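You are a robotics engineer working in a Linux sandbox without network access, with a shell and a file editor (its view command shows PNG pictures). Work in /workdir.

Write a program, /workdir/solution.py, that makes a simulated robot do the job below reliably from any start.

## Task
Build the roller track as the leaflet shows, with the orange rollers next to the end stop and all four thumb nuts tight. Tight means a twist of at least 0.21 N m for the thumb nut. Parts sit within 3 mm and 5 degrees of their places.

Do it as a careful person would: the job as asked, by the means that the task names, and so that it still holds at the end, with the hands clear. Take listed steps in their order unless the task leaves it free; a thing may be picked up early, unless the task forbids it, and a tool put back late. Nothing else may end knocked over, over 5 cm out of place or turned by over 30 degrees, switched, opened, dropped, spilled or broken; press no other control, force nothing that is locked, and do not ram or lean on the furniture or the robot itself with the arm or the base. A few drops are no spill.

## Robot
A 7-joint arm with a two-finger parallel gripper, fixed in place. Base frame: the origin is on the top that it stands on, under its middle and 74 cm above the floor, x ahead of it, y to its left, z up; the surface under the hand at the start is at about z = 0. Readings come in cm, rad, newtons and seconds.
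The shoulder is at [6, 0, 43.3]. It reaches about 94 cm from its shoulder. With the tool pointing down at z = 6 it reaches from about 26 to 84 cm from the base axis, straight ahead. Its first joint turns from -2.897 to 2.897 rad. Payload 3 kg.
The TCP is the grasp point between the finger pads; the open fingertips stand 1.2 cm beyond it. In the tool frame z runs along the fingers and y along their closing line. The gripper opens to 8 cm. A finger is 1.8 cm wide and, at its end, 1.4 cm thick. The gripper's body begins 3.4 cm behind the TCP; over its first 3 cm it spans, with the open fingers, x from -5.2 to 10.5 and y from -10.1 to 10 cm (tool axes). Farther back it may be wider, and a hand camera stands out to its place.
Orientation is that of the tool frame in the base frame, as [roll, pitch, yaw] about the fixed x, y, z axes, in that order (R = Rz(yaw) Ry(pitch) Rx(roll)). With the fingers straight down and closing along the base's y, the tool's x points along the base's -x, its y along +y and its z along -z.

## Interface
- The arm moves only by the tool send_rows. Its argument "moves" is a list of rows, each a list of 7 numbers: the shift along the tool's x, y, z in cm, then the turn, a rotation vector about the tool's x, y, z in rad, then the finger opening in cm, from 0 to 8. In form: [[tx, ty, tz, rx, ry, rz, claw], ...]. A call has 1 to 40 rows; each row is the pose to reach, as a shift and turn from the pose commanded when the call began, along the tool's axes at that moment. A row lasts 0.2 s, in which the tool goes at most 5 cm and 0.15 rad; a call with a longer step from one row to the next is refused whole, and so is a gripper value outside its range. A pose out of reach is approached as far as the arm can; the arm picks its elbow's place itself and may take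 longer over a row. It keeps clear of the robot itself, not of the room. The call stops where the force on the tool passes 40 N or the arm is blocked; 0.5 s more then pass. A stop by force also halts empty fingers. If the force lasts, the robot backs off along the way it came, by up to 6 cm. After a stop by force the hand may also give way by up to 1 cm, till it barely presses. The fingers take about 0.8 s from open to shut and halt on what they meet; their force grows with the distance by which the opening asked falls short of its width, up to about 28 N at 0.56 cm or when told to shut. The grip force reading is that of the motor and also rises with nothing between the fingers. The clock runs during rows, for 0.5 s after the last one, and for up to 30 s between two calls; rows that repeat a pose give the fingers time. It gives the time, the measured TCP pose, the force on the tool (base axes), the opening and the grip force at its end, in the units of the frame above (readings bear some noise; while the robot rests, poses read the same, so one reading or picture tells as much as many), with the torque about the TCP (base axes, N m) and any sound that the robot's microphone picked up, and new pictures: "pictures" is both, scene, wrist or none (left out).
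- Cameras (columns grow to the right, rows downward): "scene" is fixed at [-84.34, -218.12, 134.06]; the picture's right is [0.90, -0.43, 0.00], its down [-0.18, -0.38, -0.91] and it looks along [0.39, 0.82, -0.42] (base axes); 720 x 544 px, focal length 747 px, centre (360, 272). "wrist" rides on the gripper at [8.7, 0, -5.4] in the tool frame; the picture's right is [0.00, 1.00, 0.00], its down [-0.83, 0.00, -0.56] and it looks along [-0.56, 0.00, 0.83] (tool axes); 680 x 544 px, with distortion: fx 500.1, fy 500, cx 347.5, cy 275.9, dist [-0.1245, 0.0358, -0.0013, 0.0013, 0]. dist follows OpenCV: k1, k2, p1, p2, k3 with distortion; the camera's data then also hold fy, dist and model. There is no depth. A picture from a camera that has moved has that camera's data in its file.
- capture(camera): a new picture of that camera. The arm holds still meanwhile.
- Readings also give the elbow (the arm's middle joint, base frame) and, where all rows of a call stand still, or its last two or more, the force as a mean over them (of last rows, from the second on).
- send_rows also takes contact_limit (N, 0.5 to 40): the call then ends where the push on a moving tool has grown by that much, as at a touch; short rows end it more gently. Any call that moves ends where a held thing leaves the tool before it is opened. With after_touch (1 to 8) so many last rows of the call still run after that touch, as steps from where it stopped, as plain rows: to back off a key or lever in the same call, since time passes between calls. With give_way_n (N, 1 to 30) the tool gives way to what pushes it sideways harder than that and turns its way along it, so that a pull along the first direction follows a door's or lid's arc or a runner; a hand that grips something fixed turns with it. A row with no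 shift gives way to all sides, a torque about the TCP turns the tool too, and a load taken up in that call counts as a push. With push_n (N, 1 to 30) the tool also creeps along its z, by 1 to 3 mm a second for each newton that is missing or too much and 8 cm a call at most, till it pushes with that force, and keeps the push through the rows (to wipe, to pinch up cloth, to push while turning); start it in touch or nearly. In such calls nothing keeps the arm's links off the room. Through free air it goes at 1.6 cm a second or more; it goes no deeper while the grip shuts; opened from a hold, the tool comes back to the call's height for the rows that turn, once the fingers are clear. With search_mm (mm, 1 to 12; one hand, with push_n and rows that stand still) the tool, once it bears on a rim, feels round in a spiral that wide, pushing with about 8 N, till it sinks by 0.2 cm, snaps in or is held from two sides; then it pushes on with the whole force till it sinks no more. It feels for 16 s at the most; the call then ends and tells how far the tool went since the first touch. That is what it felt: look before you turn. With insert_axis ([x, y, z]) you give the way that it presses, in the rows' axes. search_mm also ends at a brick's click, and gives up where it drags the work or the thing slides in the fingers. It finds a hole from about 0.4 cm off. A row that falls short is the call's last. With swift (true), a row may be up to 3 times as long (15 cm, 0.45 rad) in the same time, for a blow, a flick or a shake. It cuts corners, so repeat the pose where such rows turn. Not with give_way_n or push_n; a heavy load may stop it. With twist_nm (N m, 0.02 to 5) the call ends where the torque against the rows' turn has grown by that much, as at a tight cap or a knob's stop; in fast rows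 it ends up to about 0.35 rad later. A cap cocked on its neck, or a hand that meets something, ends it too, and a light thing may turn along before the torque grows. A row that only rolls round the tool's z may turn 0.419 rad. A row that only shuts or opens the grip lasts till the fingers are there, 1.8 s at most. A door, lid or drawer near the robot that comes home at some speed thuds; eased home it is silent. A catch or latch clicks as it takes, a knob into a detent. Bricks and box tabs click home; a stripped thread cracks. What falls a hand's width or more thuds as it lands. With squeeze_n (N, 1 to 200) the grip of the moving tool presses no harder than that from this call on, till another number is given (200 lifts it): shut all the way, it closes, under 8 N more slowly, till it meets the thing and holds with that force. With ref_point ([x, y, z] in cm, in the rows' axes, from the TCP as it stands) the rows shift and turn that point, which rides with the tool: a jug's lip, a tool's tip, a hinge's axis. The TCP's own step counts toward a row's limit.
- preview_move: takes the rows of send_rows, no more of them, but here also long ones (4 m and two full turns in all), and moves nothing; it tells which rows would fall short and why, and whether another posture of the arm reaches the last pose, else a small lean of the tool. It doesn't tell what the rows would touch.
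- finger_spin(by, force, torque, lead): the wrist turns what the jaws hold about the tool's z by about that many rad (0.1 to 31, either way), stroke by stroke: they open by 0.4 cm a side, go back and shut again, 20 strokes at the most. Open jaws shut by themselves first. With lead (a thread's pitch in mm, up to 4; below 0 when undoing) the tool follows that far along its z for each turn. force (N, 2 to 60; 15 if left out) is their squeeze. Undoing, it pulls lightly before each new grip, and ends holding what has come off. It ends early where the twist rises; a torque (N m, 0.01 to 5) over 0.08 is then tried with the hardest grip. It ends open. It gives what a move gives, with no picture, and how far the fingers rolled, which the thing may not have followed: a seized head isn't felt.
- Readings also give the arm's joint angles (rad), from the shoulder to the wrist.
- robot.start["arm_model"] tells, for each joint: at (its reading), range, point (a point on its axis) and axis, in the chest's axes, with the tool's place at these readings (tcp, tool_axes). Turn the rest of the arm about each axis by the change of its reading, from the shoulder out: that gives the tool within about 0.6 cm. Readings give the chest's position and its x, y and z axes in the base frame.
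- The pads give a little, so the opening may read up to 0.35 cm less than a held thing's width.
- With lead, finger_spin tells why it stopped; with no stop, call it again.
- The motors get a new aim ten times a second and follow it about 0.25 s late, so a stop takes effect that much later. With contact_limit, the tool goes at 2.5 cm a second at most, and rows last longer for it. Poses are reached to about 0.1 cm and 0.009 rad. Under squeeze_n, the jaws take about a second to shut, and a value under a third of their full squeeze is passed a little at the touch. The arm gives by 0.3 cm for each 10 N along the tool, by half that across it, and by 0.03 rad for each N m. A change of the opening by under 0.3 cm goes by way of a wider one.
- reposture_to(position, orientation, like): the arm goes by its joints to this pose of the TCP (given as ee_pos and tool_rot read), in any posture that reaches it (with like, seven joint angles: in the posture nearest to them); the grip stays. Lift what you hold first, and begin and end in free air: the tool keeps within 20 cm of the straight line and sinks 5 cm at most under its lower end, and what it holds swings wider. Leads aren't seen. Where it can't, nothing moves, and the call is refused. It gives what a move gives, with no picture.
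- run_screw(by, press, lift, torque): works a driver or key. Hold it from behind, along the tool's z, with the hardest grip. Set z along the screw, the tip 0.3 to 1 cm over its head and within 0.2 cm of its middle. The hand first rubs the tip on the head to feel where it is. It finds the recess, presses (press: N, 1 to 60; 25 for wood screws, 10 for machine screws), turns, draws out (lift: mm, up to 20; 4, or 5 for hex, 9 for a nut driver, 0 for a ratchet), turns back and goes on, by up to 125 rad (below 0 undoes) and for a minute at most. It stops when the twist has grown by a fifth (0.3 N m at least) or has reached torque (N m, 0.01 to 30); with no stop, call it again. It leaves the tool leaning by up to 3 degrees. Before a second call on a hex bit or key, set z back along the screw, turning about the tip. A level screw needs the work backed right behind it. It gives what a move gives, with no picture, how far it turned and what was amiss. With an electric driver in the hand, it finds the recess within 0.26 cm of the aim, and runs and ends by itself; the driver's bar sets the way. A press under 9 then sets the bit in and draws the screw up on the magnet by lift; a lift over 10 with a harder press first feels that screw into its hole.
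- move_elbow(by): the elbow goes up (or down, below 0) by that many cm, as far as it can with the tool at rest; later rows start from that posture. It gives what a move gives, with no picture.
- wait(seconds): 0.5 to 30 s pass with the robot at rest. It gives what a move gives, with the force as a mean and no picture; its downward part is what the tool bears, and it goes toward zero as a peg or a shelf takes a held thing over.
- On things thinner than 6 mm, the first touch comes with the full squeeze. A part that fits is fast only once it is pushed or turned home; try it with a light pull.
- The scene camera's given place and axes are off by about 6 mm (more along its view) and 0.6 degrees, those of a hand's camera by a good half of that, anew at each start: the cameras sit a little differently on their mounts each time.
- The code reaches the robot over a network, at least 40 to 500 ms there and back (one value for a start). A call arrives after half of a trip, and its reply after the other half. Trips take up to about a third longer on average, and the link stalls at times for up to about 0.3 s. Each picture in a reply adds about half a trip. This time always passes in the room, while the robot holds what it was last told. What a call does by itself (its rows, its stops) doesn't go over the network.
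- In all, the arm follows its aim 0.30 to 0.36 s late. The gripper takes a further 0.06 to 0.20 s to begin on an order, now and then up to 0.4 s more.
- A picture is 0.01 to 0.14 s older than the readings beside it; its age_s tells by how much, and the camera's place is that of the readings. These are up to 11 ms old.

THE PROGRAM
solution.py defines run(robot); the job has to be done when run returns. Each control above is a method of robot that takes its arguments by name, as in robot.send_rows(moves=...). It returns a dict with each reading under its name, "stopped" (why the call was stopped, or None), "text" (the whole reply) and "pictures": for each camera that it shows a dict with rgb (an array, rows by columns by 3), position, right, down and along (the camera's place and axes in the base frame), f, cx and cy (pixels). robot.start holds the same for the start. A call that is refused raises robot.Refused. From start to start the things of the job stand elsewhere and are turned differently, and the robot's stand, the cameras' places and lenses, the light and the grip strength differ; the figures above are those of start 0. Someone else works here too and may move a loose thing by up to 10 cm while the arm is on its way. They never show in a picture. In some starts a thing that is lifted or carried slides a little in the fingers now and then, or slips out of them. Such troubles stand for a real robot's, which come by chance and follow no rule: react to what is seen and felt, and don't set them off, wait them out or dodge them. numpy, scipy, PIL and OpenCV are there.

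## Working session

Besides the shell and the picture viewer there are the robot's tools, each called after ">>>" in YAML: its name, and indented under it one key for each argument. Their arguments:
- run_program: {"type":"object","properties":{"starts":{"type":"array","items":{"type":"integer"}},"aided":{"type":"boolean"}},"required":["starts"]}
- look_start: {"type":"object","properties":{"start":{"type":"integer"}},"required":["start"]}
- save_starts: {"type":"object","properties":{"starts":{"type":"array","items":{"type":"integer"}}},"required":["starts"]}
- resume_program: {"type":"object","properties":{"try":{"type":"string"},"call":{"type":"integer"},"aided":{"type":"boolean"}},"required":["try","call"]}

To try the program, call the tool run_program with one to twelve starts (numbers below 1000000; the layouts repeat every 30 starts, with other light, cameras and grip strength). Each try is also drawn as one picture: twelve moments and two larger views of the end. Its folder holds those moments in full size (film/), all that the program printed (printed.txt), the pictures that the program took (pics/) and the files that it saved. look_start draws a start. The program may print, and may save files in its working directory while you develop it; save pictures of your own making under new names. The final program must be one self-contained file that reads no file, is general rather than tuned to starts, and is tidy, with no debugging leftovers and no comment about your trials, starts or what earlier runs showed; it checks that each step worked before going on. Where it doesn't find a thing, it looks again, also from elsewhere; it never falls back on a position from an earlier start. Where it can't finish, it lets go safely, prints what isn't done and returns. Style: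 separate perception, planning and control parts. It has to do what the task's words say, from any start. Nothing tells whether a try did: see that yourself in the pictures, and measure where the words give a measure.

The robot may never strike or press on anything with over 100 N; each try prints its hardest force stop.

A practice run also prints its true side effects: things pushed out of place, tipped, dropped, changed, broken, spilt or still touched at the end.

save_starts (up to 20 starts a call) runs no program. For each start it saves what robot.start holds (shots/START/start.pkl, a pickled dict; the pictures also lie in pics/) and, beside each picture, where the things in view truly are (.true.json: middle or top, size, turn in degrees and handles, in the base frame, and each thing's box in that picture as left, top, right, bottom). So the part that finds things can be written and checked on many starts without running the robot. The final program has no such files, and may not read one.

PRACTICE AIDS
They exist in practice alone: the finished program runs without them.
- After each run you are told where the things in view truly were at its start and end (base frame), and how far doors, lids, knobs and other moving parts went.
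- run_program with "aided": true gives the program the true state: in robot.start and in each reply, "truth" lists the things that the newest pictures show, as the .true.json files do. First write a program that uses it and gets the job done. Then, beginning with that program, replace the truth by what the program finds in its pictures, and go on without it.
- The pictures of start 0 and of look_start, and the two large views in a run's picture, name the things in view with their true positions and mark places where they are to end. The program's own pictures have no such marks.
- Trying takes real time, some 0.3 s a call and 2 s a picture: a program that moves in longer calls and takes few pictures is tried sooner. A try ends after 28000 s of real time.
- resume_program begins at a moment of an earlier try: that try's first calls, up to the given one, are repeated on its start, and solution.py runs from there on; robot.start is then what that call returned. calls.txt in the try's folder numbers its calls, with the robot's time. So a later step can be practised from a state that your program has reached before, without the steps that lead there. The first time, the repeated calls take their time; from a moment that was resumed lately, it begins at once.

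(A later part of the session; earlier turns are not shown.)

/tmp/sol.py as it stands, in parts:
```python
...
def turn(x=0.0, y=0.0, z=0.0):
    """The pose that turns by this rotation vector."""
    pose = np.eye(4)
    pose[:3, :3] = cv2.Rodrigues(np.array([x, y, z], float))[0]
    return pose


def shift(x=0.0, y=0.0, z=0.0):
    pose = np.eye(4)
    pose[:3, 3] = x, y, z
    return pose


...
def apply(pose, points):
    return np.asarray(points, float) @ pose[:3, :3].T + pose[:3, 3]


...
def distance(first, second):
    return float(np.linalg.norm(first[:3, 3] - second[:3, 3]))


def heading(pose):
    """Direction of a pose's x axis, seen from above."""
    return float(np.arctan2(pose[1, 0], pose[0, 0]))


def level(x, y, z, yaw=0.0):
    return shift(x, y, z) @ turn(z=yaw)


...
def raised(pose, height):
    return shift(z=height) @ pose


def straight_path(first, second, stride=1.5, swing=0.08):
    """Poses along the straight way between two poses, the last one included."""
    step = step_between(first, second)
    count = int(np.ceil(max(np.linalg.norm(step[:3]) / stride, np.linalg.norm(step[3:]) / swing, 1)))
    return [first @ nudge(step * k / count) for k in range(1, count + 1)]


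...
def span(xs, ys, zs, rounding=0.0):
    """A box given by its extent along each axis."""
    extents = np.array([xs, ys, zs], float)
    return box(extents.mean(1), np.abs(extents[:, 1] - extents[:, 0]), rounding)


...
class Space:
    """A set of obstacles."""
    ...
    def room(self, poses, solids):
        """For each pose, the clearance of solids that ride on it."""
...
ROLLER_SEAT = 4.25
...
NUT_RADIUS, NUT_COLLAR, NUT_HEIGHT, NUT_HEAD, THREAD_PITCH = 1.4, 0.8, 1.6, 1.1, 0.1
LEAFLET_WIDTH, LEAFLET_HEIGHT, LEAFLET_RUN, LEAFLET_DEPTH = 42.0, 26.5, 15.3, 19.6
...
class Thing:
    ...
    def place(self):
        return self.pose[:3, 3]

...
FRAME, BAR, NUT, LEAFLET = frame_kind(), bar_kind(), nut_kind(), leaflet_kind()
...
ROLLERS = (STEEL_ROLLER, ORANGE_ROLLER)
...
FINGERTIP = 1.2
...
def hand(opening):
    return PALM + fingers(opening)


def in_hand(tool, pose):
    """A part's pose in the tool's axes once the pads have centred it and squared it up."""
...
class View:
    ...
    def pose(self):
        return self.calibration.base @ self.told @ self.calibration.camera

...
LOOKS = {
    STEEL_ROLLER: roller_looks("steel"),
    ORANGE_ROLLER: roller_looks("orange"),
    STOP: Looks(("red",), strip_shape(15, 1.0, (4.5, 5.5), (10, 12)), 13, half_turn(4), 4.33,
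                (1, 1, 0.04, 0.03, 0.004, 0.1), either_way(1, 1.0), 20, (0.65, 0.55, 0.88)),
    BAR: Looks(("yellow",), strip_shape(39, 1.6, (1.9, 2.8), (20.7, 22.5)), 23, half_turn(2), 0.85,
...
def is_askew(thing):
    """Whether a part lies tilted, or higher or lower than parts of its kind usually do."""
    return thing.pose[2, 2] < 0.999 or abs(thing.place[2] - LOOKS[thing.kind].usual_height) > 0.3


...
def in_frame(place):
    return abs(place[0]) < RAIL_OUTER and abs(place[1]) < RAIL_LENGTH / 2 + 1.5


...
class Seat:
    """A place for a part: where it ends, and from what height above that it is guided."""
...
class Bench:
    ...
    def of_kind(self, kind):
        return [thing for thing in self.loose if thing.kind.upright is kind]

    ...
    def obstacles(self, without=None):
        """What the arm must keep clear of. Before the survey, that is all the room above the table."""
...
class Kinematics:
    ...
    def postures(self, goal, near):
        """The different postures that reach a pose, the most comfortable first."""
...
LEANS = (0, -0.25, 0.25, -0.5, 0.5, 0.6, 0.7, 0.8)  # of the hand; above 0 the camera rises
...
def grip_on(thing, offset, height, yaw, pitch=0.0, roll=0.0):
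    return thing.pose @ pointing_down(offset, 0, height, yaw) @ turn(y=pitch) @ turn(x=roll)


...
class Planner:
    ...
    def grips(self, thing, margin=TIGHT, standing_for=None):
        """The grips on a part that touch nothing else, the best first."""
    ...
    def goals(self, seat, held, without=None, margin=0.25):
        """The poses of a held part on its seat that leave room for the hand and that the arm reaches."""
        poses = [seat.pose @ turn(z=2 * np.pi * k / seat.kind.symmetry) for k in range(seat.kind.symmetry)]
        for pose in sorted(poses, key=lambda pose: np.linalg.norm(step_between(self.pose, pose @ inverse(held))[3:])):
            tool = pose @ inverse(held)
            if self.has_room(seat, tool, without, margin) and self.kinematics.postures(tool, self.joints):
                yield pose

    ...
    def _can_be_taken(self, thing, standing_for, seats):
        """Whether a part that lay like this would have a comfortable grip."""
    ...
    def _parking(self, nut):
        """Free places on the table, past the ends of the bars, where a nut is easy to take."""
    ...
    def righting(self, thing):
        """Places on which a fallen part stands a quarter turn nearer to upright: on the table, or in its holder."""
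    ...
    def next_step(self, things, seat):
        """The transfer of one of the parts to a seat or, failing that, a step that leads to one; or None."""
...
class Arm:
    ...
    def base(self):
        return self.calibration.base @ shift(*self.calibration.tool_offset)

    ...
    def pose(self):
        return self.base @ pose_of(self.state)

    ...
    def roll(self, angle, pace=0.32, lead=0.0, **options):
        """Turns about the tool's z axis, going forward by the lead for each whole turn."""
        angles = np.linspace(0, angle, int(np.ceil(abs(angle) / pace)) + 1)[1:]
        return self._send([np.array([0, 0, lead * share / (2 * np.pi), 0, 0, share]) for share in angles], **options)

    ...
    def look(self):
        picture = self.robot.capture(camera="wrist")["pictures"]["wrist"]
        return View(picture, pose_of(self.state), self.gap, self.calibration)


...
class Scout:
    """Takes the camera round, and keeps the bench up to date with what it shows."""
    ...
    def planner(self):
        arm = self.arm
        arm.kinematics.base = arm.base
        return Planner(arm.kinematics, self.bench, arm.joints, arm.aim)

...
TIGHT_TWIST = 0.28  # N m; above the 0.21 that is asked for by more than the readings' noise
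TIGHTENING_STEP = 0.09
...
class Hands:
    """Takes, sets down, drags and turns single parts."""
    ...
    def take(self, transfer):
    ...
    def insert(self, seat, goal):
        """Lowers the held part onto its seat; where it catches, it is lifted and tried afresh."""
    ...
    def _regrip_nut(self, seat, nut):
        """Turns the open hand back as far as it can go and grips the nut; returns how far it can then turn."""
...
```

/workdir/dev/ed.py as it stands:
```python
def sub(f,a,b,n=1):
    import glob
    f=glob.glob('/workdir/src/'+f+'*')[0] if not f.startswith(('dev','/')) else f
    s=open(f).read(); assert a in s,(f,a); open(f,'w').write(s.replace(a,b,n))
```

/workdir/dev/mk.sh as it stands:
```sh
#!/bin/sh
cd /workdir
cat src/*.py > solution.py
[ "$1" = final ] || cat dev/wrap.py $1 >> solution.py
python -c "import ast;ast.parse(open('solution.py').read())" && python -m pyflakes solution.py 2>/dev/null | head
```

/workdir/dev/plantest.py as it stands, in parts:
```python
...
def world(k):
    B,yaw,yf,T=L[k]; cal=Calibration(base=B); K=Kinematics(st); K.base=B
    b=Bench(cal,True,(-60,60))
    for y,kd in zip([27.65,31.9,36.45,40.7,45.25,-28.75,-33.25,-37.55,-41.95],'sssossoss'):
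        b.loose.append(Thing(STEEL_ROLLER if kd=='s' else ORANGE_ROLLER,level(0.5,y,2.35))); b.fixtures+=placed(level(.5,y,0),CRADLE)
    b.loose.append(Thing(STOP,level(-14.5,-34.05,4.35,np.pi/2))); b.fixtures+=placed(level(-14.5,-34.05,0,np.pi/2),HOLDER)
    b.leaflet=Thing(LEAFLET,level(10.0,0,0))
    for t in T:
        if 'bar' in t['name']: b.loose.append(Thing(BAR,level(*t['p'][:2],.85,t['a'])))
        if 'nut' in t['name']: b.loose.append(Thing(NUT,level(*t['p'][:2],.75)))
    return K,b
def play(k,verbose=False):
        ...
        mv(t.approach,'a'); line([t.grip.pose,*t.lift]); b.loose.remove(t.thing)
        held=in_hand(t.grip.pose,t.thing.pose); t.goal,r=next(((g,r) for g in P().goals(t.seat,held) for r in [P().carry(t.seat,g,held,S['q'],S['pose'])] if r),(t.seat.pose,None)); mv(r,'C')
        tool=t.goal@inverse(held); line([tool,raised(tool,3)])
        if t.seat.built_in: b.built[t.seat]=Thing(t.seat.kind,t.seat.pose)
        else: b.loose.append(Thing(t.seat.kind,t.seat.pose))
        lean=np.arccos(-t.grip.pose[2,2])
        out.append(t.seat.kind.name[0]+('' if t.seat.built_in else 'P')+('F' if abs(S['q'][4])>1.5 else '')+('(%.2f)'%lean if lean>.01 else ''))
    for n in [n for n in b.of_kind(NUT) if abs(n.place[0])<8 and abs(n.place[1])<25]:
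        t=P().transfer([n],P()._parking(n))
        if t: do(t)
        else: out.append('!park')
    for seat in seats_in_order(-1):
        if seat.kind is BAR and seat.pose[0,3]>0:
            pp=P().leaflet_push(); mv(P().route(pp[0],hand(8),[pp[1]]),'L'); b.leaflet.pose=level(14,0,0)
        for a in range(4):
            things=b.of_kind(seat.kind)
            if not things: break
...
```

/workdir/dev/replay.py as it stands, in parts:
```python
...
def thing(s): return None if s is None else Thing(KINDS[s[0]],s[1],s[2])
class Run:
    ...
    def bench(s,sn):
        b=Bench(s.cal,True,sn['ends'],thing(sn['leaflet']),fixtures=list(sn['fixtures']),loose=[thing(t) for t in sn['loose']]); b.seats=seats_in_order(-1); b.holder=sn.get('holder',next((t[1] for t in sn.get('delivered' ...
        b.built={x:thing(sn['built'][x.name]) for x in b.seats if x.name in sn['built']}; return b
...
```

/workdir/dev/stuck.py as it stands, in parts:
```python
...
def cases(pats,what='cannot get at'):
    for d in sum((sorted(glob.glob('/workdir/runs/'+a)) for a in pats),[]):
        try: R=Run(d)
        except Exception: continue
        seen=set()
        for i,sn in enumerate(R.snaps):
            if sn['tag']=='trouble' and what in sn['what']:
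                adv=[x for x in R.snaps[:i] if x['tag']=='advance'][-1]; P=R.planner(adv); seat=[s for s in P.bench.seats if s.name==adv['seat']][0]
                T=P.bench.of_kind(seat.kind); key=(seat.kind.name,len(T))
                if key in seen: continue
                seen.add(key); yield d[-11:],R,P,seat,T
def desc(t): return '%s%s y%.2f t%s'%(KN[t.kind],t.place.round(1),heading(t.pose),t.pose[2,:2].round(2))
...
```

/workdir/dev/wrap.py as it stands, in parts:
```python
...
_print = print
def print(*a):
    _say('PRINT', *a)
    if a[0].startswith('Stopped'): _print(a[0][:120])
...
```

```bash
cd /workdir; cat > /tmp/e.py <<'E'
import sys; sys.path.insert(0,'/workdir/dev')
from ed import sub
sub('40','''        for offset, yaw, pitch in itertools.product(offsets, np.arange(12) * np.pi / 6, (*LEANS, 1.0, 1.15, 1.3)):
            edge_of_tips = shift(0.9 * np.sign(pitch), 0, -FINGERTIP)
            touch = grip_on(thing, offset, thing.kind.height / 2, yaw, pitch) @ edge_of_tips
''','''        for offset, yaw, pitch in itertools.product(offsets, np.arange(12) * np.pi / 6, (*LEANS, *LOW_LEANS)):
            spot = grip_on(thing, offset, thing.kind.height / 2, yaw) @ shift(-0.5 * (pitch in LOW_LEANS))
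            touch = spot @ turn(y=pitch) @ shift(0.9 * np.sign(pitch), 0, -FINGERTIP)
''')
sub('40','''LEANS = (0, -0.25, 0.25, -0.5, 0.5, 0.6, 0.7, 0.8)  # of the hand; above 0 the camera rises
''','''LEANS = (0, -0.25, 0.25, -0.5, 0.5, 0.6, 0.7, 0.8)  # of the hand; above 0 the camera rises
LOW_LEANS = (1.0, 1.15, 1.3)  # to reach under the robot's plate
''')
sub('40','''            moved = Thing(thing.kind, level(*(thing.place + step)[:2], LOOKS[thing.kind].usual_height, heading(thing.pose)))
            way = [thing.pose, *straight_path(thing.pose, shift(*step) @ thing.pose), moved.pose]
            rooms = Space(self.bench.obstacles(thing)).room([raised(pose, 0.35) for pose in way], thing.kind.solids)
            if rooms.min() >= min(rooms[0] - 0.1, 0.3) and self._can_be_taken(moved, thing, seats):
''','''            way = [thing.pose, *straight_path(thing.pose, shift(*step) @ thing.pose),
                   level(*(thing.place + step)[:2], LOOKS[thing.kind].usual_height, heading(thing.pose))]
            rooms = Space(self.bench.obstacles(thing)).room([raised(pose, 0.35) for pose in way], thing.kind.solids)
            free = rooms >= min(rooms[0] - 0.1, 0.3)
            moved = Thing(thing.kind, way[-1] if free[-1] else way[-2])
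            if free[:-1].all() and self._can_be_taken(moved, thing, seats):
''')
sub('28','''        """Whether a find is new, rests on something, and lies neither inside a fixture nor where it proved a mistake."""
''','''        """Whether a find is new, rests on something, and lies neither where it cannot nor where it proved a mistake."""
''')
sub('28','''        return not (any(map(thing.meets, known)) or (is_askew(thing) and rest > 0.5)
                    or (thing.kind.upright is NUT and fixed < -0.3))
''','''        covered = in_frame(thing.place) and thing.place[2] < ROLLER_SEAT and any(
            abs(other.place[1] - thing.place[1]) < 2.5 for other in self.built.values() if other.kind in ROLLERS)
        return not (any(map(thing.meets, known)) or (is_askew(thing) and rest > 0.5)
                    or (thing.kind.upright is NUT and (fixed < -0.3 or covered)))
''')
E
python /tmp/e.py; sh dev/mk.sh; sed -i 's/key=(seat.kind.name,len(T))/key=(seat.kind.name,len(T),tuple(np.round(T[0].place\/3)))/' dev/stuck.py; timeout 550 python dev/stuck.py 028_start273 028_start243 028_start242; grep -n "add\|take\|drag\|!!\|DROP" runs/028_start242/trace.txt | tail -32 | sed 's/-0\.0\b/0/g; s/\b0\.0\b/0/g; s/, /,/g; s/  */ /g' | cut -c1-150
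```

```text
28_start273 ['thumb nut[-29.2  29.8   0.8] y0.00 t[0. 0.]'] -> None 26s
28_start273 ['head nut[ 5.1 16.3  2.9] y-0.00 t[-0.01 -0.  ]'] -> None 0s
28_start273 ['edge nut[-4.7  6.8  3.3] y1.62 t[-0.09 -0.  ]'] -> None 0s
28_start273 ['edge nut[-6.2 -3.5  1.3] y0.04 t[0. 0.]'] -> None 0s
28_start273 ['edge nut[-6.4 12.4  1.3] y0.00 t[0. 0.]'] -> None 0s
28_start273 ['edge nut[4.4 6.9 3.9] y1.57 t[-0.  0.]'] -> None 0s
28_start273 ['edge nut[ -5.2 -15.8   3.1] y-3.14 t[-0.    0.01]'] -> None 0s
28_start273 ['edge nut[-5.6 -6.9  3.4] y-1.62 t[-0.07  0.  ]'] -> None 0s
28_start273 ['edge nut[-5.6  6.7  5.5] y1.57 t[ 0.11 -0.  ]'] -> None 0s
28_start273 ['edge nut[ -5.6 -11.5   4. ] y-1.59 t[ 0.24 -0.  ]'] -> None 0s
28_start243 ['edge nut[-6.2  6.2  1.3] y-0.03 t[0. 0.]'] -> None 0s
28_start243 ['edge nut[ 3.  28.4  1.8] y0.78 t[-0.02  0.  ]'] -> ('drag', array([-2.,  0.,  0.])) 0s
28_start243 ['edge nut[18.3  4.6  1.3] y-0.73 t[0. 0.]'] -> None 1s
28_start243 ['edge nut[-5.7 15.2  1.3] y-1.57 t[0. 0.]'] -> None 0s
28_start243 ['edge nut[-6.   6.9  3.6] y1.52 t[-0.08  0.  ]'] -> None 0s
28_start243 ['edge nut[ 4.7 16.2  3.9] y-1.55 t[-0.12 -0.  ]'] -> None 0s
28_start243 ['edge nut[-4.3 11.5  3.3] y1.66 t[-0.1   0.01]'] -> None 0s
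382:[1597 c819] add thumb n [-17.12,41.05,0.75] y0.00 s0.92 err [-0.02,-0.04,0.08]
384:[1597 c819] take thumb n [-17.12,41.05,0.75] y0.00 s0.92 grip [0,0,-0.7,0,0,-1.57] 5.0 -> thumb nut on the left near stud
391:[1627 c832] !! move Slipped the thumb nut slipped out of the fingers
395:[1683 c846] add thumb n [-10.61,26.0,0.74] y0.00 s0.83 err [-0.01,0.01,0.07] TILT 180
398:[1692 c852] take thumb n [-13.33,10.7,0.75] y0.00 s0.90 grip [-0.17,0,-0.89,0,0.25,0] 5.0 -> parking place
410:[1744 c882] add thumb n [-17.0,26.06,0.76] y0.00 s0.92 err [0,-0.03,0.09]
412:[1744 c882] take thumb n [-17.0,26.06,0.76] y0.00 s0.92 grip [0,0,-0.7,0,0,-3.14] 5.0 -> thumb nut on the left near stud
421:[1792 c901] add thumb n [-8.7,16.1,7.6] y1.05 s1.00 err [-0.01,0.01,-1.77]
437:[1920 c959] take thumb n [-10.61,26.0,0.74] y0.00 s0.83 grip [-0.17,-0.04,-0.89,-0.36,-0.05,-2.86] 5.0 -> parking place
439:[1934 c964] !! take Trouble the thumb nut has moved
443:[1937 c966] drag head nu [-10.6,26.02,0.75] y0.00 s0.83 [-10.6,26.02,2.75] [-1.0,0,0]
449:[1982 c989] add thumb n [-11.55,26.07,0.74] y0.00 s0.85 
451:[1982 c989] take thumb n [-11.55,26.07,0.74] y0.00 s0.85 grip [0,0,-0.7,0,0,-2.62] 5.0 -> thumb nut on the right near stud
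453:[1998 c992] !! take Trouble the thumb nut has moved
457:[2001 c994] take head nu [-11.54,26.08,0.76] y0.00 s0.85 grip [-0.34,0,-0.93,-0.78,0,-3.04] 5.0 -> parking place
469:[2057 c1026] add edge nu [-14.22,25.56,1.29] y-0.01 s1.00 err [-0.02,-0.03,0.12] TILT 90
471:[2057 c1026] take edge nu [-14.22,25.56,1.29] y-0.01 s1.00 grip [-0.09,0,-0.51,-0.78,0,-3.04] 5.0 -> parking place
482:[2109 c1055] add edge nu [-13.79,26.03,1.28] y-0.01 s1.00 err [0,0.04,0.12] TILT 90
484:[2109 c1055] take edge nu [-13.79,26.03,1.28] y-0.01 s1.00 grip [-0.09,0,-0.51,-0.78,0,-3.04] 5.0 -> parking place
495:[2155 c1080] add edge nu [-13.93,25.97,1.29] y-0.01 s1.00 err [0.06,-0.02,0.12] TILT 90
497:[2155 c1080] take edge nu [-13.93,25.97,1.29] y-0.01 s1.00 grip [-0.09,0,-0.51,-0.78,0,-3.04] 5.0 -> parking place
508:[2201 c1105] add edge nu [-13.8,26.1,1.28] y0.00 s1.00 err [0,0.01,0.11] TILT 90
510:[2201 c1105] take edge nu [-13.8,26.1,1.28] y0.00 s1.00 grip [-0.09,0,-0.51,-0.78,0,-3.04] 5.0 -> parking place
521:[2248 c1130] add edge nu [-13.7,26.07,1.28] y0.01 s1.00 err [0.09,-0.01,0.11] TILT 90
523:[2248 c1130] take edge nu [-13.7,26.07,1.28] y0.01 s1.00 grip [-0.09,0,-0.51,-0.78,0,-3.04] 5.0 -> parking place
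534:[2296 c1156] add edge nu [-13.9,26.02,1.28] y0.00 s1.00 err [-0.01,0.03,0.11] TILT 90
536:[2296 c1156] take edge nu [-13.9,26.02,1.28] y0.00 s1.00 grip [-0.09,0,-0.51,-0.78,0,-3.04] 5.0 -> parking place
547:[2346 c1184] add edge nu [-13.95,26.02,1.28] y0.01 s1.00 err [0.04,0.03,0.11] TILT 90
549:[2346 c1184] take edge nu [-13.95,26.02,1.28] y0.01 s1.00 grip [-0.09,0,-0.51,-0.78,0,-3.04] 5.0 -> parking place
560:[2395 c1210] add edge nu [-13.89,26.05,1.28] y0.00 s1.00 err [0.01,-0.03,0.11] TILT 90
562:[2395 c1210] take edge nu [-13.89,26.05,1.28] y0.00 s1.00 grip [-0.09,0,-0.51,-0.78,0,-3.04] 5.0 -> parking place
573:[2444 c1237] add edge nu [-13.88,26.0,1.28] y0.02 s1.00 err [0.01,0.02,0.11] TILT 90
```

```bash
cd /workdir; sed -n '457,483p' runs/028_start242/trace.txt | sed 's/-0\.0\b/0/g; s/\b0\.0\b/0/g; s/, /,/g; s/  */ /g' | cut -c1-150; cat > /tmp/a.py <<'E'
import sys; sys.path.insert(0,'/workdir/dev')
from stuck import *
R=Run('028_start242')
adv=[x for x in R.snaps if x['tag']=='advance' and x['call']==1055][0]; P=R.planner(adv); seat=[s for s in P.bench.seats if s.name==adv['seat']][0]
t=P.bench.of_kind(NUT)[0]; print(desc(t),R.base[:3,3],[s.pose[:2,3] for s in P._parking(t)])
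G=P.grips(t); print([(g.pose[:3,2].round(2),g.pose[:3,0].round(1),g.opening,len(P.kinematics.postures(g.pose,P.joints))) for g in G])
S=P.righting(t)
for g in G:
    held=in_hand(g.pose,t.pose); print(g.pose[:3,2].round(2),[(np.round(s.pose[:2,3]).tolist(),round(heading(s.pose),1)) for s in S for _ in P.goals(s,held,t)])
s=P.next_step([t],seat); print(s.seat.pose.round(2))
E
python /tmp/a.py
```

```text
[2001 c994] take head nu [-11.54,26.08,0.76] y0.00 s0.85 grip [-0.34,0,-0.93,-0.78,0,-3.04] 5.0 -> parking place
[2001 c994] steer -s- [1.1,0.5,0,2.2,0,0.5,1.7] [2.0,0.8,-0.7,2.2,-0.1,0.2,1.7]
[2008 c999] again True p198 d [-0.06,0.02,0,0,0] s1.00 
[2012 c1000] creep False left [0.04,-0.06,0.04] F [-0.2,-0.4,-0.2] T [0.03,-0.03,0]
[2018 c1004] creep False left [-0.03,-0.02,0.04] F [0.3,0.3,0.5] T [0.03,0,-0.02]
[2019 c1005] grip True 2.69 25.9 [-11.9,26.12,1.64]
[2024 c1009] held p199 d [0.001,0.031,0.062,0] err [0.02,0.05,0.11] TILT 180
[2036 c1014] held p200 d [0.093,-0.017,-0.057,0] err [-0.1,-0.01,-0.04] TILT 105
[2041 c1016] creep True left [-0.02,-0.01,-0.25] F [-0.8,1.5,1.1] T [0.03,-0.03,0.02]
[2041 c1017] held p201 d [0.051,0.027,-0.026,0] err [-0.08,0,-0.12] TILT 106
[2041 c1017] let go at [-13.97,25.98,1.34]
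[2044 c1019] search ['thumb nut'] [-14.0,26.0,1.45]
[2057 c1026] add edge nu [-14.22,25.56,1.29] y-0.01 s1.00 err [-0.02,-0.03,0.12] TILT 90
[2057 c1026] ADVANCE thumb nut on the right near stud
[2057 c1026] take edge nu [-14.22,25.56,1.29] y-0.01 s1.00 grip [-0.09,0,-0.51,-0.78,0,-3.04] 5.0 -> parking place
[2072 c1029] again True p205 d [-0.14,-0.02,-0.01,0,0] s0.97 err [-0.17,-0.05,0.11] TILT 90
[2075 c1030] creep False left [0.06,0.08,0.15] F [0.5,0.3,-0.2] T [-0.03,0,-0.03]
[2081 c1033] creep False left [-0.14,-0.03,0.07] F [-0.3,-1.1,-0.1] T [-0.01,-0.02,0.01]
[2082 c1034] grip True 2.55 25.5 [-14.29,25.56,1.71]
[2086 c1038] held p206 d [0.02,0.007,-0.038,0] err [-0.06,0.01,0.09] TILT 90
[2088 c1040] held p207 d [-0.021,-0.005,0.017,0] err [-0.12,0.03,0.13] TILT 90
[2096 c1045] creep True left [-0.05,-0.01,-0.26] F [0.8,0.7,1.0] T [-0.02,0.02,-0.03]
[2096 c1046] held p208 d [-0.026,0.015,0.048,0] err [-0.18,0.04,0.14] TILT 90
[2096 c1046] let go at [-13.97,26.03,1.31]
[2100 c1048] search ['thumb nut'] [-14.0,26.0,1.3]
[2109 c1055] add edge nu [-13.79,26.03,1.28] y-0.01 s1.00 err [0,0.04,0.12] TILT 90
[2109 c1055] ADVANCE thumb nut on the right near stud
edge nut[-13.8  26.    1.3] y-0.01 t[0. 0.] [-40.   -24.41  -0.13] [array([-14.,  26.]), array([-14.,  29.]), array([-17.,  26.]), array([-17.,  29.])]
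[(array([ 0.48, -0.  , -0.88]), array([-0.9,  0. , -0.5]), 5.0, 2), (array([ 0.72, -0.  , -0.7 ]), array([ 0.7, -0. ,  0.7]), 5.0, 2), (array([ 0.48, -0.  , -0.88]), array([-0.9,  0. , -0.5]), 3.5, 2), (array([ 0.72, -0.  , -0.7 ]), array([ 0.7, -0. ,  0.7]), 3.5, 2)]
[ 0.48 -0.   -0.88] []
[ 0.72 -0.   -0.7 ] []
[ 0.48 -0.   -0.88] []
[ 0.72 -0.   -0.7 ] []
[[  1.    0.    0.  -14. ]
 [  0.    1.    0.   26. ]
 [  0.    0.    1.    1.3]
 [  0.    0.    0.    1. ]]
```

```bash
cd /workdir; cat > /tmp/e.py <<'E'
import sys; sys.path.insert(0,'/workdir/dev')
from ed import sub
sub('40','''    def _parking(self, nut):
        """Free places on the table, past the ends of the bars, where a nut is easy to take."""
''','''    def _parking(self, nut, seats=()):
        """Free places on the table, past the ends of the bars, from which a nut is easy to take on to the seats."""
''')
sub('40','''        return [Seat("parking place", nut.kind, raised(pose, LOOKS[nut.kind].usual_height), 0.3, built_in=False)
                for pose in sorted(free, key=lambda pose: distance(pose, nut.pose))[:4]]
''','''        parked = (Thing(nut.kind, raised(pose, LOOKS[nut.kind].usual_height) @ turn(z=quarters * np.pi / 2))
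                  for pose in sorted(free, key=lambda pose: distance(pose, nut.pose))
                  for quarters in range(4 if nut.kind.symmetry == 1 else 1))
        handy = (thing for thing in parked if not seats or self._can_be_taken(thing, nut, seats))
        return [Seat("parking place", nut.kind, thing.pose, 0.3, built_in=False) for thing in itertools.islice(handy, 4)]
''')
sub('40','''            parking = self._parking(nut)
            transfer''','''            parking = self._parking(nut, seats)
            transfer''')
sub('40','''            poses = [level(*seat.pose[:2, 3], height, yaw) @ turn(y=-angle)
                     for seat in self._parking(thing)[::3] for yaw in np.arange(8) * np.pi / 4]
''','''            poses = [level(*place[:2, 3], height, yaw) @ turn(y=-angle)
                     for place in self._free_places(thing)[:7:3] for yaw in np.arange(8) * np.pi / 4]
''')
sub('40','''    def _parking(self, nut, seats=()):
        """Free places on the table, past the ends of the bars, from which a nut is easy to take on to the seats."""
''','''    def _free_places(self, nut):
        """Places on the table, past the ends of the bars, that have room for a nut and the hand; the nearest first."""
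''')
sub('40','''        parked = (Thing(nut.kind, raised(pose, LOOKS[nut.kind].usual_height) @ turn(z=quarters * np.pi / 2))
                  for pose in sorted(free, key=lambda pose: distance(pose, nut.pose))
                  for quarters in range(4 if nut.kind.symmetry == 1 else 1))
''','''        return sorted(free, key=lambda pose: distance(pose, nut.pose))

    def _parking(self, nut, seats):
        """Places from which a nut, lying as it does, is easy to take on to one of the seats."""
        parked = (Thing(nut.kind, raised(place, LOOKS[nut.kind].usual_height) @ turn(z=quarters * np.pi / 2))
                  for place in self._free_places(nut) for quarters in range(4 if nut.kind.symmetry == 1 else 1))
''')
sub('10','''              span((LEAFLET_RUN, LEAFLET_DEPTH),''','''              span((0.4 * LEAFLET_RUN, LEAFLET_RUN), (-LEAFLET_WIDTH / 2, LEAFLET_WIDTH / 2), (0, 0.35 * LEAFLET_HEIGHT)),
              span((LEAFLET_RUN, LEAFLET_DEPTH),''')
E
python /tmp/e.py; sh dev/mk.sh; cat > /tmp/a.py <<'E'
import sys; sys.path.insert(0,'/workdir/dev')
from stuck import *
R=Run('028_start242')
adv=[x for x in R.snaps if x['tag']=='advance' and x['call']==1055][0]; P=R.planner(adv); seat=[s for s in P.bench.seats if s.name==adv['seat']][0]
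t=P.bench.of_kind(NUT)[0]
for k in range(2):
    t0=time.time(); s=P.next_step([t],seat); print(s.seat.pose[:3].round(2).tolist(),time.time()-t0); t.pose=s.seat.pose
for name,R,P,seat,T in itertools.islice(cases(['028_start273']),1):
    t=T[0]; sp=Space(P.bench.obstacles(t))
    for off in (0.5,0.8):
      ok=[]
      for yaw,pitch in itertools.product(np.arange(24)*np.pi/12,(1.,1.15,1.22,1.3,1.4)):
        touch=grip_on(t,0,.8,yaw)@shift(-off)@turn(y=pitch)@shift(0.9,0,-FINGERTIP)
        r=sp.room([touch],hand(0.))[0]
        if r>-0.5: ok.append((round(np.degrees(yaw)),pitch,float(round(r,1)),len(P.kinematics.postures(touch,P.joints)),len(P.kinematics.postures(touch@shift(z=-3),P.joints))))
      print(ok)
E
python /tmp/a.py
```

```text
[[0.0, -1.0, 0.0, -14.0], [1.0, 0.0, 0.0, 29.0], [0.0, 0.0, 1.0, 1.3]] 0.9622137546539307
[[0.27, 0.0, -0.96, -14.0], [0.0, 1.0, 0.0, 29.0], [0.96, 0.0, 0.27, 0.95]] 0.18905138969421387
[(180, 1.15, -0.3, 1, 1), (240, 1.15, -0.3, 1, 1), (255, 1.0, -0.4, 1, 1), (255, 1.15, -0.0, 1, 1)]
[(180, 1.15, -0.0, 1, 1), (195, 1.15, -0.5, 2, 2), (240, 1.15, -0.1, 1, 1), (255, 1.0, -0.2, 1, 1), (255, 1.15, -0.0, 1, 1)]
```

```bash
cd /workdir; cat > dev/tight.py <<'E'
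def _survey(self, _f=Scout.survey):
    _f(self); b = self.bench
    b.seats = [s for s in b.seats if s.kind in (BAR, NUT)][:4]
    for t in list(b.loose):
        if t.kind not in (BAR, NUT): b.loose.remove(t); b.fixtures += t.solids
    for t in b.of_kind(NUT)[2:]: b.loose.remove(t); b.fixtures += t.solids
Scout.survey = _survey
def _tighten(self, seat, nut, _f=Hands.tighten_nut):
    _f(self, seat, nut); arm = self.arm
    def yaw():
        arm.look(); T = [t for t in _J['truth'] if 'nut' in t['name']]
        return min(T, key=lambda t: np.linalg.norm(apply(arm.base, t['centre']) - nut.place))['yaw']
    y0, total, out = yaw(), 0, ['%d' % (100 * arm.twist), 'F%.0f' % arm.state['finger_force']]
    for _ in range(3):
        stroke = self._regrip_nut(seat, nut); out.append('|')
        for k in range(min(14, int(stroke / .09))):
            arm.roll(.09); a = arm.twist; crack = 'crack' in arm.state['text']
            y = yaw(); total += (y0 - y + 180) % 360 - 180; y0 = y
            out.append('%d:%d%s' % (100 * a, total, 'CRACK' * crack))
    _print(' '.join(out))
Hands.tighten_nut = _tighten
E
sh dev/mk.sh dev/tight.py; tail -25 dev/wrap.py
```

```text
Scout.confirms = _confirms
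_refit, _find_held = refit, find_held
def _look_again(self, thing, *a, _f=Scout.look_again):
    before = thing.pose; _snap('again', thing=_ser(thing)); r = _f(self, thing, *a)
    _say('  again', r, 'p%d' % _J['pics'], 'd', _r(step_between(before, thing.pose)[[0, 1, 2, 4, 5]], 2), 's%.2f' % _J.get('sup', 0), _true(thing.kind, thing.place)); return r
Scout.look_again = _look_again
def _best_fit(*a, _f=best_fit, **k):
    r = _f(*a, **k); _J['sup'] = r.support; _J.setdefault('fits', []).append(r); return r
best_fit = _best_fit
def _held(self, kind, held, _f=Scout.look_at_held):
    _snap('held', kind=_N(kind), before=held); r = _f(self, kind, held)
    if r is None: _say('  held NOT SEEN p%d' % _J['pics']); return r
    _say('  held', 'p%d' % _J['pics'], 'd', _r(step_between(held, r)[[0, 1, 2, 4]], 3), _true(kind, (self.arm.pose @ r)[:3, 3])); return r
Scout.look_at_held = _held
_init = Job.__init__
def _job_init(self, robot): _J['job'] = self; _init(self, robot)
Job.__init__ = _job_init
def run(robot):
    _J.update(calls=0, pics=0); t0 = _time.time()
    try: _run(_Spy(robot))
    except BaseException: _OUT.write(traceback.format_exc()); _print(traceback.format_exc()[-200:])
    finally:
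        j = _J['job']; _snap('end'); _OUT.flush()
        _print('built %d, t %.0f, real %.0f, cpu %.0f' % (len(j.bench.built), j.arm.state['t'], _time.time() - t0, _time.process_time()))
        pickle.dump(dict(log=_LOG, start={k: v for k, v in robot.start.items() if k not in ('pictures',)}), open('log.pkl', 'wb'))
```

>>> run_program:
  starts: [202,208,200,206]
  aided: true

```text
start 202: the program ran to its end; ended at 764 s after 496 calls; force stops 0; side effects: none; picture: runs/030_start202/film.png
truly, at the start (base frame, cm): steel roller middle [77.9, 20.6, 2.4], turned -135.0 degrees; steel roller middle [71.7, 14.4, 2.4], turned -135.0 degrees; steel roller middle [68.5, 11.2, 2.4], turned -135.0 degrees; steel roller middle [65.5, 8.2, 2.4], turned -135.0 degrees; steel roller middle [25.6, -31.7, 2.4], turned -135.0 degrees; steel roller middle [19.3, -37.9, 2.4], turned -135.0 degrees; steel roller middle [16.2, -41.0, 2.4], turned -135.0 degrees; brake roller middle [74.7, 17.4, 2.4], turned -135.0 degrees; brake roller middle [22.4, -34.9, 2.4], turned -135.0 degrees; red end stop middle [11.2, -24.8, 4.4], turned -45.0 degrees; yellow guide bar middle [27.3, 0.3, 0.9], turned -129.0 degrees; yellow guide bar middle [35.9, -4.5, 0.9], turned -136.0 degrees; thumb nut middle [54.8, 26.9, 0.8], turned -58.0 degrees; thumb nut middle [63.8, 26.5, 0.8], turned 50.0 degrees; track leaflet middle [66.3, -21.5, 13.3], turned -134.0 degrees
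truly, at the end (base frame, cm): steel roller middle [77.9, 20.6, 2.4], turned -135.0 degrees; steel roller middle [71.7, 14.4, 2.4], turned -135.0 degrees; steel roller middle [68.5, 11.2, 2.4], turned -135.0 degrees; steel roller middle [65.5, 8.2, 2.4], turned -135.0 degrees; steel roller middle [25.6, -31.7, 2.4], turned -135.0 degrees; steel roller middle [19.3, -37.9, 2.4], turned -135.0 degrees; steel roller middle [16.2, -41.0, 2.4], turned -135.0 degrees; brake roller middle [74.7, 17.4, 2.4], turned -135.0 degrees; brake roller middle [22.4, -34.9, 2.4], turned -135.0 degrees; red end stop middle [11.2, -24.8, 4.4], turned -45.0 degrees; yellow guide bar middle [51.7, -17.1, 5.9], turned -135.0 degrees; yellow guide bar middle [39.4, -5.0, 5.9], turned -135.0 degrees; thumb nut middle [54.8, 26.9, 0.8], turned -58.0 degrees; thumb nut middle [63.8, 26.5, 0.8], turned 50.0 degrees; thumb nut middle [40.3, -28.6, 7.6], turned -130.0 degrees; thumb nut middle [63.1, -5.8, 7.6], turned -167.0 degrees
42 F23 | 21:0 9:1 19:1 18:1 5:1 6:1 33:1 46:6 50:10 13:10 31:11 34:11 21:11 22:11 | 37:12 36:12 24:12 21:12 15:12 9:12 8:12 -10:12 46:12 34:13 35:13 28:13 19:13 14:13 | 28:14 30:14 28:14 20:14 10:14 7:14 0:14 25:14 40:15 38:15 31:15 30:15 26:15 8:15
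28 F23 | 9:0 5:0 -8:0 46:3 44:8 30:10 38:10 26:10 22:10 10:10 15:10 10:10 0:10 35:10 | 14:11 11:11 4:11 0:11 34:11 34:11 30:11 40:12 25:12 21:12 13:12 9:12 -6:12 37:12 | 36:12 33:12 30:13 -6:13 16:13 7:13 -5:13 46:13 40:13 30:13 35:14 20:14 13:14 3:14
built 4, t 763, real 883, cpu 46

start 208: the program ran to its end; ended at 954 s after 533 calls; force stops 0; side effects: none; picture: runs/030_start208/film.png
truly, at the start (base frame, cm): steel roller middle [40.5, 44.7, 2.4], turned -90.0 degrees; steel roller middle [40.5, 35.9, 2.4], turned -90.0 degrees; steel roller middle [40.5, 31.4, 2.4], turned -90.0 degrees; steel roller middle [40.5, 27.1, 2.4], turned -90.0 degrees; steel roller middle [40.5, -29.3, 2.4], turned -90.0 degrees; steel roller middle [40.5, -38.1, 2.4], turned -90.0 degrees; steel roller middle [40.5, -42.5, 2.4], turned -90.0 degrees; brake roller middle [40.5, 40.2, 2.4], turned -90.0 degrees; brake roller middle [40.5, -33.8, 2.4], turned -90.0 degrees; red end stop middle [25.5, -34.6, 4.4], turned 0.0 degrees; yellow guide bar middle [17.2, -1.5, 0.9], turned -100.0 degrees; yellow guide bar middle [28.4, 6.1, 0.9], turned -88.0 degrees; thumb nut middle [23.9, 50.4, 0.8], turned -103.0 degrees; thumb nut middle [23.7, 36.5, 0.8], turned 101.0 degrees; thumb nut middle [44.7, 21.4, 0.8], turned -160.0 degrees; track leaflet middle [61.4, 8.2, 13.3], turned -88.0 degrees
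truly, at the end (base frame, cm): steel roller middle [40.5, 44.7, 2.4], turned -90.0 degrees; steel roller middle [40.5, 35.9, 2.4], turned -90.0 degrees; steel roller middle [40.5, 31.4, 2.4], turned -90.0 degrees; steel roller middle [40.5, 27.1, 2.4], turned -90.0 degrees; steel roller middle [40.5, -29.3, 2.4], turned -90.0 degrees; steel roller middle [40.5, -38.1, 2.4], turned -90.0 degrees; steel roller middle [40.5, -42.5, 2.4], turned -90.0 degrees; brake roller middle [40.5, 40.2, 2.4], turned -90.0 degrees; brake roller middle [40.5, -33.8, 2.4], turned -90.0 degrees; red end stop middle [25.5, -34.6, 4.4], turned 0.0 degrees; yellow guide bar middle [48.7, -0.6, 5.9], turned -90.0 degrees; yellow guide bar middle [31.2, -0.6, 5.9], turned -90.0 degrees; thumb nut middle [48.7, -16.7, 7.6], turned -157.0 degrees; thumb nut middle [23.7, 36.5, 0.8], turned 101.0 degrees; thumb nut middle [48.7, 15.5, 7.6], turned -7.0 degrees; thumb nut middle [44.7, 21.4, 0.8], turned -160.0 degrees
44 F25 | 27:0 51:2 41:3 36:4 13:4 18:4 17:4 16:4 6:4 -17:4 50:4 41:5 37:5 15:5 | -5:5 53:6 36:8 19:8 34:8 29:9 9:9 9:9 6:9 0:9 17:9 47:9 32:10 31:10 | -5:10 34:10 38:10 8:11 25:11 29:11 -2:11 10:11 5:11 -9:11 40:11 43:12 8:12 28:12
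45 F25 | 21:0 25:0 15:0 7:0 0:0 -10:0 52:1 42:2 30:2 17:3 25:3 7:3 7:3 0:3 | 26:3 23:3 18:3 10:3 3:3 -14:3 35:3 28:4 33:4 14:4 20:5 12:5 1:5 5:5 | 23:5 19:5 -3:5 7:5 -9:5 29:5 39:6 28:7 36:7 20:7 17:7 19:7 10:7 1:7
built 4, t 954, real 1065, cpu 97

start 200: the program ran to its end; ended at 722 s after 474 calls; force stops 0; side effects: none; picture: runs/030_start200/film.png
truly, at the start (base frame, cm): steel roller middle [40.5, 44.7, 2.4], turned -90.0 degrees; steel roller middle [40.5, 35.9, 2.4], turned -90.0 degrees; steel roller middle [40.5, 31.4, 2.4], turned -90.0 degrees; steel roller middle [40.5, 27.1, 2.4], turned -90.0 degrees; steel roller middle [40.5, -29.3, 2.4], turned -90.0 degrees; steel roller middle [40.5, -38.1, 2.4], turned -90.0 degrees; steel roller middle [40.5, -42.5, 2.4], turned -90.0 degrees; brake roller middle [40.5, 40.2, 2.4], turned -90.0 degrees; brake roller middle [40.5, -33.8, 2.4], turned -90.0 degrees; red end stop middle [25.5, -34.6, 4.4], turned 0.0 degrees; yellow guide bar middle [20.3, 0.5, 0.9], turned -86.0 degrees; yellow guide bar middle [26.4, -4.7, 0.9], turned -87.0 degrees; thumb nut middle [45.0, 9.7, 0.8], turned 115.0 degrees; track leaflet middle [61.2, -6.5, 13.3], turned -92.0 degrees
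truly, at the end (base frame, cm): steel roller middle [40.5, 44.7, 2.4], turned -90.0 degrees; steel roller middle [40.5, 35.9, 2.4], turned -90.0 degrees; steel roller middle [40.5, 31.4, 2.4], turned -90.0 degrees; steel roller middle [40.5, 27.1, 2.4], turned -90.0 degrees; steel roller middle [40.5, -29.3, 2.4], turned -90.0 degrees; steel roller middle [40.5, -38.1, 2.4], turned -90.0 degrees; steel roller middle [40.5, -42.5, 2.4], turned -90.0 degrees; brake roller middle [40.5, 40.2, 2.4], turned -90.0 degrees; brake roller middle [40.5, -33.8, 2.4], turned -90.0 degrees; red end stop middle [25.5, -34.6, 4.4], turned 0.0 degrees; yellow guide bar middle [31.3, -0.7, 5.9], turned -90.0 degrees; yellow guide bar middle [48.7, -0.6, 5.9], turned -90.0 degrees; thumb nut middle [48.7, 15.5, 7.6], turned 78.0 degrees; thumb nut middle [48.7, -16.7, 7.6], turned 36.0 degrees; thumb nut middle [21.1, 33.9, 0.8], turned 64.0 degrees; thumb nut middle [45.0, 9.7, 0.8], turned 115.0 degrees
38 F24 | 15:1 2:1 3:1 43:4 49:8 61:12 49:15 37:16 32:16 29:16 15:16 19:16 8:16 1:16 | 26:16 21:16 10:16 6:16 -9:16 51:16 40:17 27:17 25:17 21:18 23:18 14:18 6:18 -22:17 | 22:17 19:18 4:18 9:18 16:18 43:18 35:18 39:18 27:19 22:19 10:19 8:19 3:19 16:19
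39 F24 | 54:4 28:8 35:9 31:9 29:9 25:9 20:9 3:9 -23:9 11:9 45:10 32:10 33:10 31:11 | 18:11 9:11 2:11 -4:11 47:11 35:11 41:11 35:12 29:12 8:12 15:12 -3:12 0:12 46:12 | 16:12 7:12 -1:12 19:12 48:12 38:13 31:13 27:13 22:13 14:13 7:13 6:13 18:13 46:14
built 4, t 722, real 832, cpu 44

start 206: the program ran to its end; ended at 853 s after 496 calls; force stops 0; side effects: none; picture: runs/030_start206/film.png
truly, at the start (base frame, cm): steel roller middle [40.5, 49.7, 2.4], turned -90.0 degrees; steel roller middle [40.5, 40.9, 2.4], turned -90.0 degrees; steel roller middle [40.5, 36.4, 2.4], turned -90.0 degrees; steel roller middle [40.5, 32.1, 2.4], turned -90.0 degrees; steel roller middle [40.5, -24.3, 2.4], turned -90.0 degrees; steel roller middle [40.5, -33.1, 2.4], turned -90.0 degrees; steel roller middle [40.5, -37.5, 2.4], turned -90.0 degrees; brake roller middle [40.5, 45.2, 2.4], turned -90.0 degrees; brake roller middle [40.5, -28.8, 2.4], turned -90.0 degrees; red end stop middle [25.5, -29.6, 4.4], turned 0.0 degrees; yellow guide bar middle [18.7, 14.6, 0.9], turned -93.0 degrees; yellow guide bar middle [25.0, 4.1, 0.9], turned -94.0 degrees; thumb nut middle [12.7, 46.3, 0.8], turned -115.0 degrees; thumb nut middle [22.3, 41.6, 0.8], turned 76.0 degrees; thumb nut middle [37.1, 16.1, 0.8], turned -121.0 degrees; track leaflet middle [62.9, 4.4, 13.3], turned -90.0 degrees
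truly, at the end (base frame, cm): steel roller middle [40.5, 49.7, 2.4], turned -90.0 degrees; steel roller middle [40.5, 40.9, 2.4], turned -90.0 degrees; steel roller middle [40.5, 36.4, 2.4], turned -90.0 degrees; steel roller middle [40.5, 32.1, 2.4], turned -90.0 degrees; steel roller middle [40.5, -24.3, 2.4], turned -90.0 degrees; steel roller middle [40.5, -33.1, 2.4], turned -90.0 degrees; steel roller middle [40.5, -37.5, 2.4], turned -90.0 degrees; brake roller middle [40.5, 45.2, 2.4], turned -90.0 degrees; brake roller middle [40.5, -28.8, 2.4], turned -90.0 degrees; red end stop middle [25.5, -29.6, 4.4], turned 0.0 degrees; yellow guide bar middle [48.8, 4.5, 5.9], turned -90.0 degrees; yellow guide bar middle [31.3, 4.4, 5.9], turned -90.0 degrees; thumb nut middle [48.7, 20.5, 7.6], turned -166.0 degrees; thumb nut middle [22.3, 41.6, 0.8], turned 76.0 degrees; thumb nut middle [48.7, -11.7, 7.6], turned -158.0 degrees; track leaflet middle [63.8, 4.4, 13.3], turned -90.0 degrees
38 F26 | 10:0 5:0 8:0 33:3 46:7 43:11 35:12 36:12 30:12 30:13 26:13 11:13 10:13 0:13 | 52:17 49:17 45:18 43:18 40:18 31:19 14:19 11:19 0:19 59:19 51:20 45:20 43:21 36:21 | 56:21 48:22 47:22 37:22 31:23 25:23 21:23 10:23 1:23 44:23 51:23 41:24 10:24 35:24
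40 F22 | 26:0 18:1 31:1 21:1 9:1 -3:1 40:1 40:6 46:7 37:7 39:7 29:8 19:8 18:8 | 44:8 35:9 31:9 23:9 15:9 8:9 -4:9 42:10 47:11 40:12 30:12 36:13 30:13 19:13 | 49:13 33:14 29:14 28:14 19:14 1:14 0:14 40:14 48:15 40:15 40:15 39:16 23:16 24:16
built 4, t 852, real 945, cpu 49
```

```bash
cd /workdir; cat > /tmp/e.py <<'E'
import sys; sys.path.insert(0,'/workdir/dev')
from ed import sub
sub('60','''TIGHT_TWIST = 0.28  # N m; above the 0.21 that is asked for by more than the readings' noise
''','''SNUG_TWIST, TIGHT_TWIST, AMPLE_TWIST = 0.12, 0.28, 0.4  # N m; tight is above the 0.21 asked for by more than the noise
''')
sub('60','''    def tighten_nut(self, seat, nut):
''','''    def _pull_up(self, stroke):
        """Turns a snug nut on in small steps, and returns the most twist that it has borne over two of them."""
        twists, most = [0.0], 0.0
        while most < AMPLE_TWIST and len(twists) * TIGHTENING_STEP <= min(stroke, 1.8):
            self.arm.roll(TIGHTENING_STEP)
            twists.append(self.arm.twist)
            most = max(most, np.mean(twists[-2:]))
        return most

    def tighten_nut(self, seat, nut):
''')
sub('60','''            if not snug:
                snug = arm.roll(stroke, 0.25, THREAD_PITCH, twist_nm=0.2) or arm.twist > 0.12
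                continue
            twists = [0.0]
            for _ in range(min(20, int(stroke / TIGHTENING_STEP))):
                arm.roll(TIGHTENING_STEP)
                twists.append(arm.twist)
                if min(twists[-2:]) > TIGHT_TWIST or twists[-1] > TIGHT_TWIST + 0.07:
                    return
            snug = max(twists[-8:]) > 0.12
''','''            if snug:
                twist = self._pull_up(stroke)
                if twist > TIGHT_TWIST:
                    return
                snug = twist > SNUG_TWIST
            else:
                snug = arm.roll(stroke, 0.25, THREAD_PITCH, twist_nm=0.2) or arm.twist > SNUG_TWIST
''')
E
python /tmp/e.py; sh dev/mk.sh; for f in runs/0{1,2}*/trace.txt; do grep -q DROP $f || grep -h "Slipped" $f; done | sed 's/.*Slipped//' | sort | uniq -c; n=0; for f in runs/0{1,2}*/trace.txt; do grep -q DROP $f || { grep -q "ADVANCE thumb" $f && n=$((n+1)); }; done; echo $n; (timeout 500 python dev/plantest.py 3 7 10 12 2>&1 | tail -5 | cut -c1-250)
```

```text
      1  the end stop slipped out of the fingers
      3  the guide bar slipped out of the fingers
      4  the orange roller slipped out of the fingers
     10  the steel roller slipped out of the fingers
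      5  the thumb nut slipped out of the fingers
30
    pp=P().leaflet_push(); mv(P().route(pp[0],hand(8),[pp[1]]),'L'); b.leaflet.pose=level(14,0,0)
  File "/tmp/sol.py", line 1612, in leaflet_push
    leeway = self.bench.leaflet_home[0] + LEAFLET_TRAVEL - leaflet.place[0]
             ~~~~~~~~~~~~~~~~~~~~~~~^^^
TypeError: 'NoneType' object is not subscriptable
```

```bash
cd /workdir; sed -i 's/    b.leaflet=Thing(LEAFLET,level(10.0,0,0))/    b.leaflet=Thing(LEAFLET,level(10.0,0,0)); b.leaflet_home=b.leaflet.place; b.holder=b.loose[-1].pose/; s/P()._parking(n)/P()._parking(n,())/g' dev/plantest.py; (timeout 560 python dev/plantest.py $(seq 0 2 29) > /tmp/p0.txt 2>&1 &  timeout 560 python dev/plantest.py $(seq 1 2 29) > /tmp/p1.txt 2>&1; wait); sort -n /tmp/p0.txt /tmp/p1.txt | sed 's/~*[aCdL] //g; s/s s s s s s s o o e/../' | cut -c1-150
```

```text
                                    ~~~~^^^
                         ^^^^^^^^^^^
        ~~~~~^^^
    B,yaw,yf,T=L[k]; cal=Calibration(base=B); K=Kinematics(st); K.base=B
    K,b=world(k); pose=pointing_down(0,0,25,np.pi); q=K.postures(pose,K.rest)[0]; out=[]; T0=time.time()
    for k in map(int,sys.argv[1:]): play(k)
  File "/workdir/dev/plantest.py", line 17, in play
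  File "/workdir/dev/plantest.py", line 58, in <module>
  File "/workdir/dev/plantest.py", line 6, in world
0 .. D(-1,3|s-0 p0.0) g(0.07) D(0,9|s-18 p0.0) g t 12s
NameError: name 'Calibration' is not defined
Traceback (most recent call last):
2 .. g D(-3,0|s0 p0.0) g(0.07) t t t tP(0.25) tF 13s
4 tP .. g D(-3,3|s4 p0.0) gF t t t tP(0.50) t 10s
6 .. D(2,-6|s-14 p0.5) g(0.07) D(-4,-6|s18 p0.0) gF t t tPF(0.25) t 25s
8 .. D(-3,0|s-0 p0.0) g(0.07) D(0,6|s-18 p0.0) g t t 11s
10 tP .. g g(0.07) t t tF tP(0.50) t 8s
12 .. g g t t t tPF(0.50) tF 8s
14 .. g D(-2,0|s0 p0.0) g(0.07) t t t tP(0.25) tF 11s
16 .. g D(-2,0|s0 p0.0) g(0.07) t !line t t tP(0.25) tF 11s
18 .. g(0.07) D(-1,0|s0 p0.0) g t t !line t tF 11s
20 tP .. D(-1,-6|s14 p0.0) g D(-6,-3|s4 p0.0) gF t t t tF 22s
22 .. g D(-3,0|s0 p0.0) gF(0.07) t t t 10s
24 tP(0.25) .. g D(-2,0|s-0 p0.0) g(0.07) t t !line t 10s
26 tP .. g gF(0.07) t t 7s
28 tP .. D(0,-6|s18 p0.0) g D(0,6|s11 p0.0) gF t t 12s
```

```bash
cd /workdir; (timeout 560 python dev/plantest.py $(seq 1 4 29) > /tmp/p0.txt 2>&1 & sleep 5; timeout 560 python dev/plantest.py $(seq 3 4 29) > /tmp/p1.txt 2>&1; wait); sort -n /tmp/p0.txt /tmp/p1.txt | sed 's/~*[aCdL] //g; s/s s s s s s s o o e/../' | cut -c1-150; sh dev/mk.sh; rm -rf /tmp/src_031; cp -r src /tmp/src_031
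```

```text
1 .. g D(-2,0|s-0 p0.0) g(0.07) t t t tF 13s
3 .. g(0.07) D(-2,0|s-0 p0.0) gF(0.07) t t tF tPF(0.70) t 12s
5 .. g g(0.07) t t t tF 8s
7 tP .. g D(0,3|s0 p0.0) g(0.07) t t 9s
9 tP(0.25) .. D(0,-9|s-11 p0.3) g D(-4,-3|s4 p0.0) gF t t t tF 14s
11 .. g(0.07) D(0,3|s0 p0.3) gF t 7s
13 tP .. g D(-4,3|s0 p0.0) g t t t tF 11s
15 .. D(-4,-3|s11 p0.0) g(0.07) D(0,9|s-7 p0.7) gF t t 13s
17 .. D(0,-3|s14 p0.0) g D(0,-3|s7 p0.0) gF t t t tP(0.25) t 11s
19 tP .. g(0.07) D(-2,0|s-0 p0.0) g(0.07) t !line t t tF 12s
21 tP .. D(0,3|s-18 p0.0) g D(-6,0|s14 p0.3) gF t t tF 17s
23 .. g g(0.07) t t t tP(0.25) tF 9s
25 .. g g(0.07) t 6s
27 tP .. g D(-3,3|s0 p0.0) g t t t tF 11s
29 tP .. D(0,6|s-18 p0.0) g D(-4,-3|s7 p0.0) gF t t 14s
```

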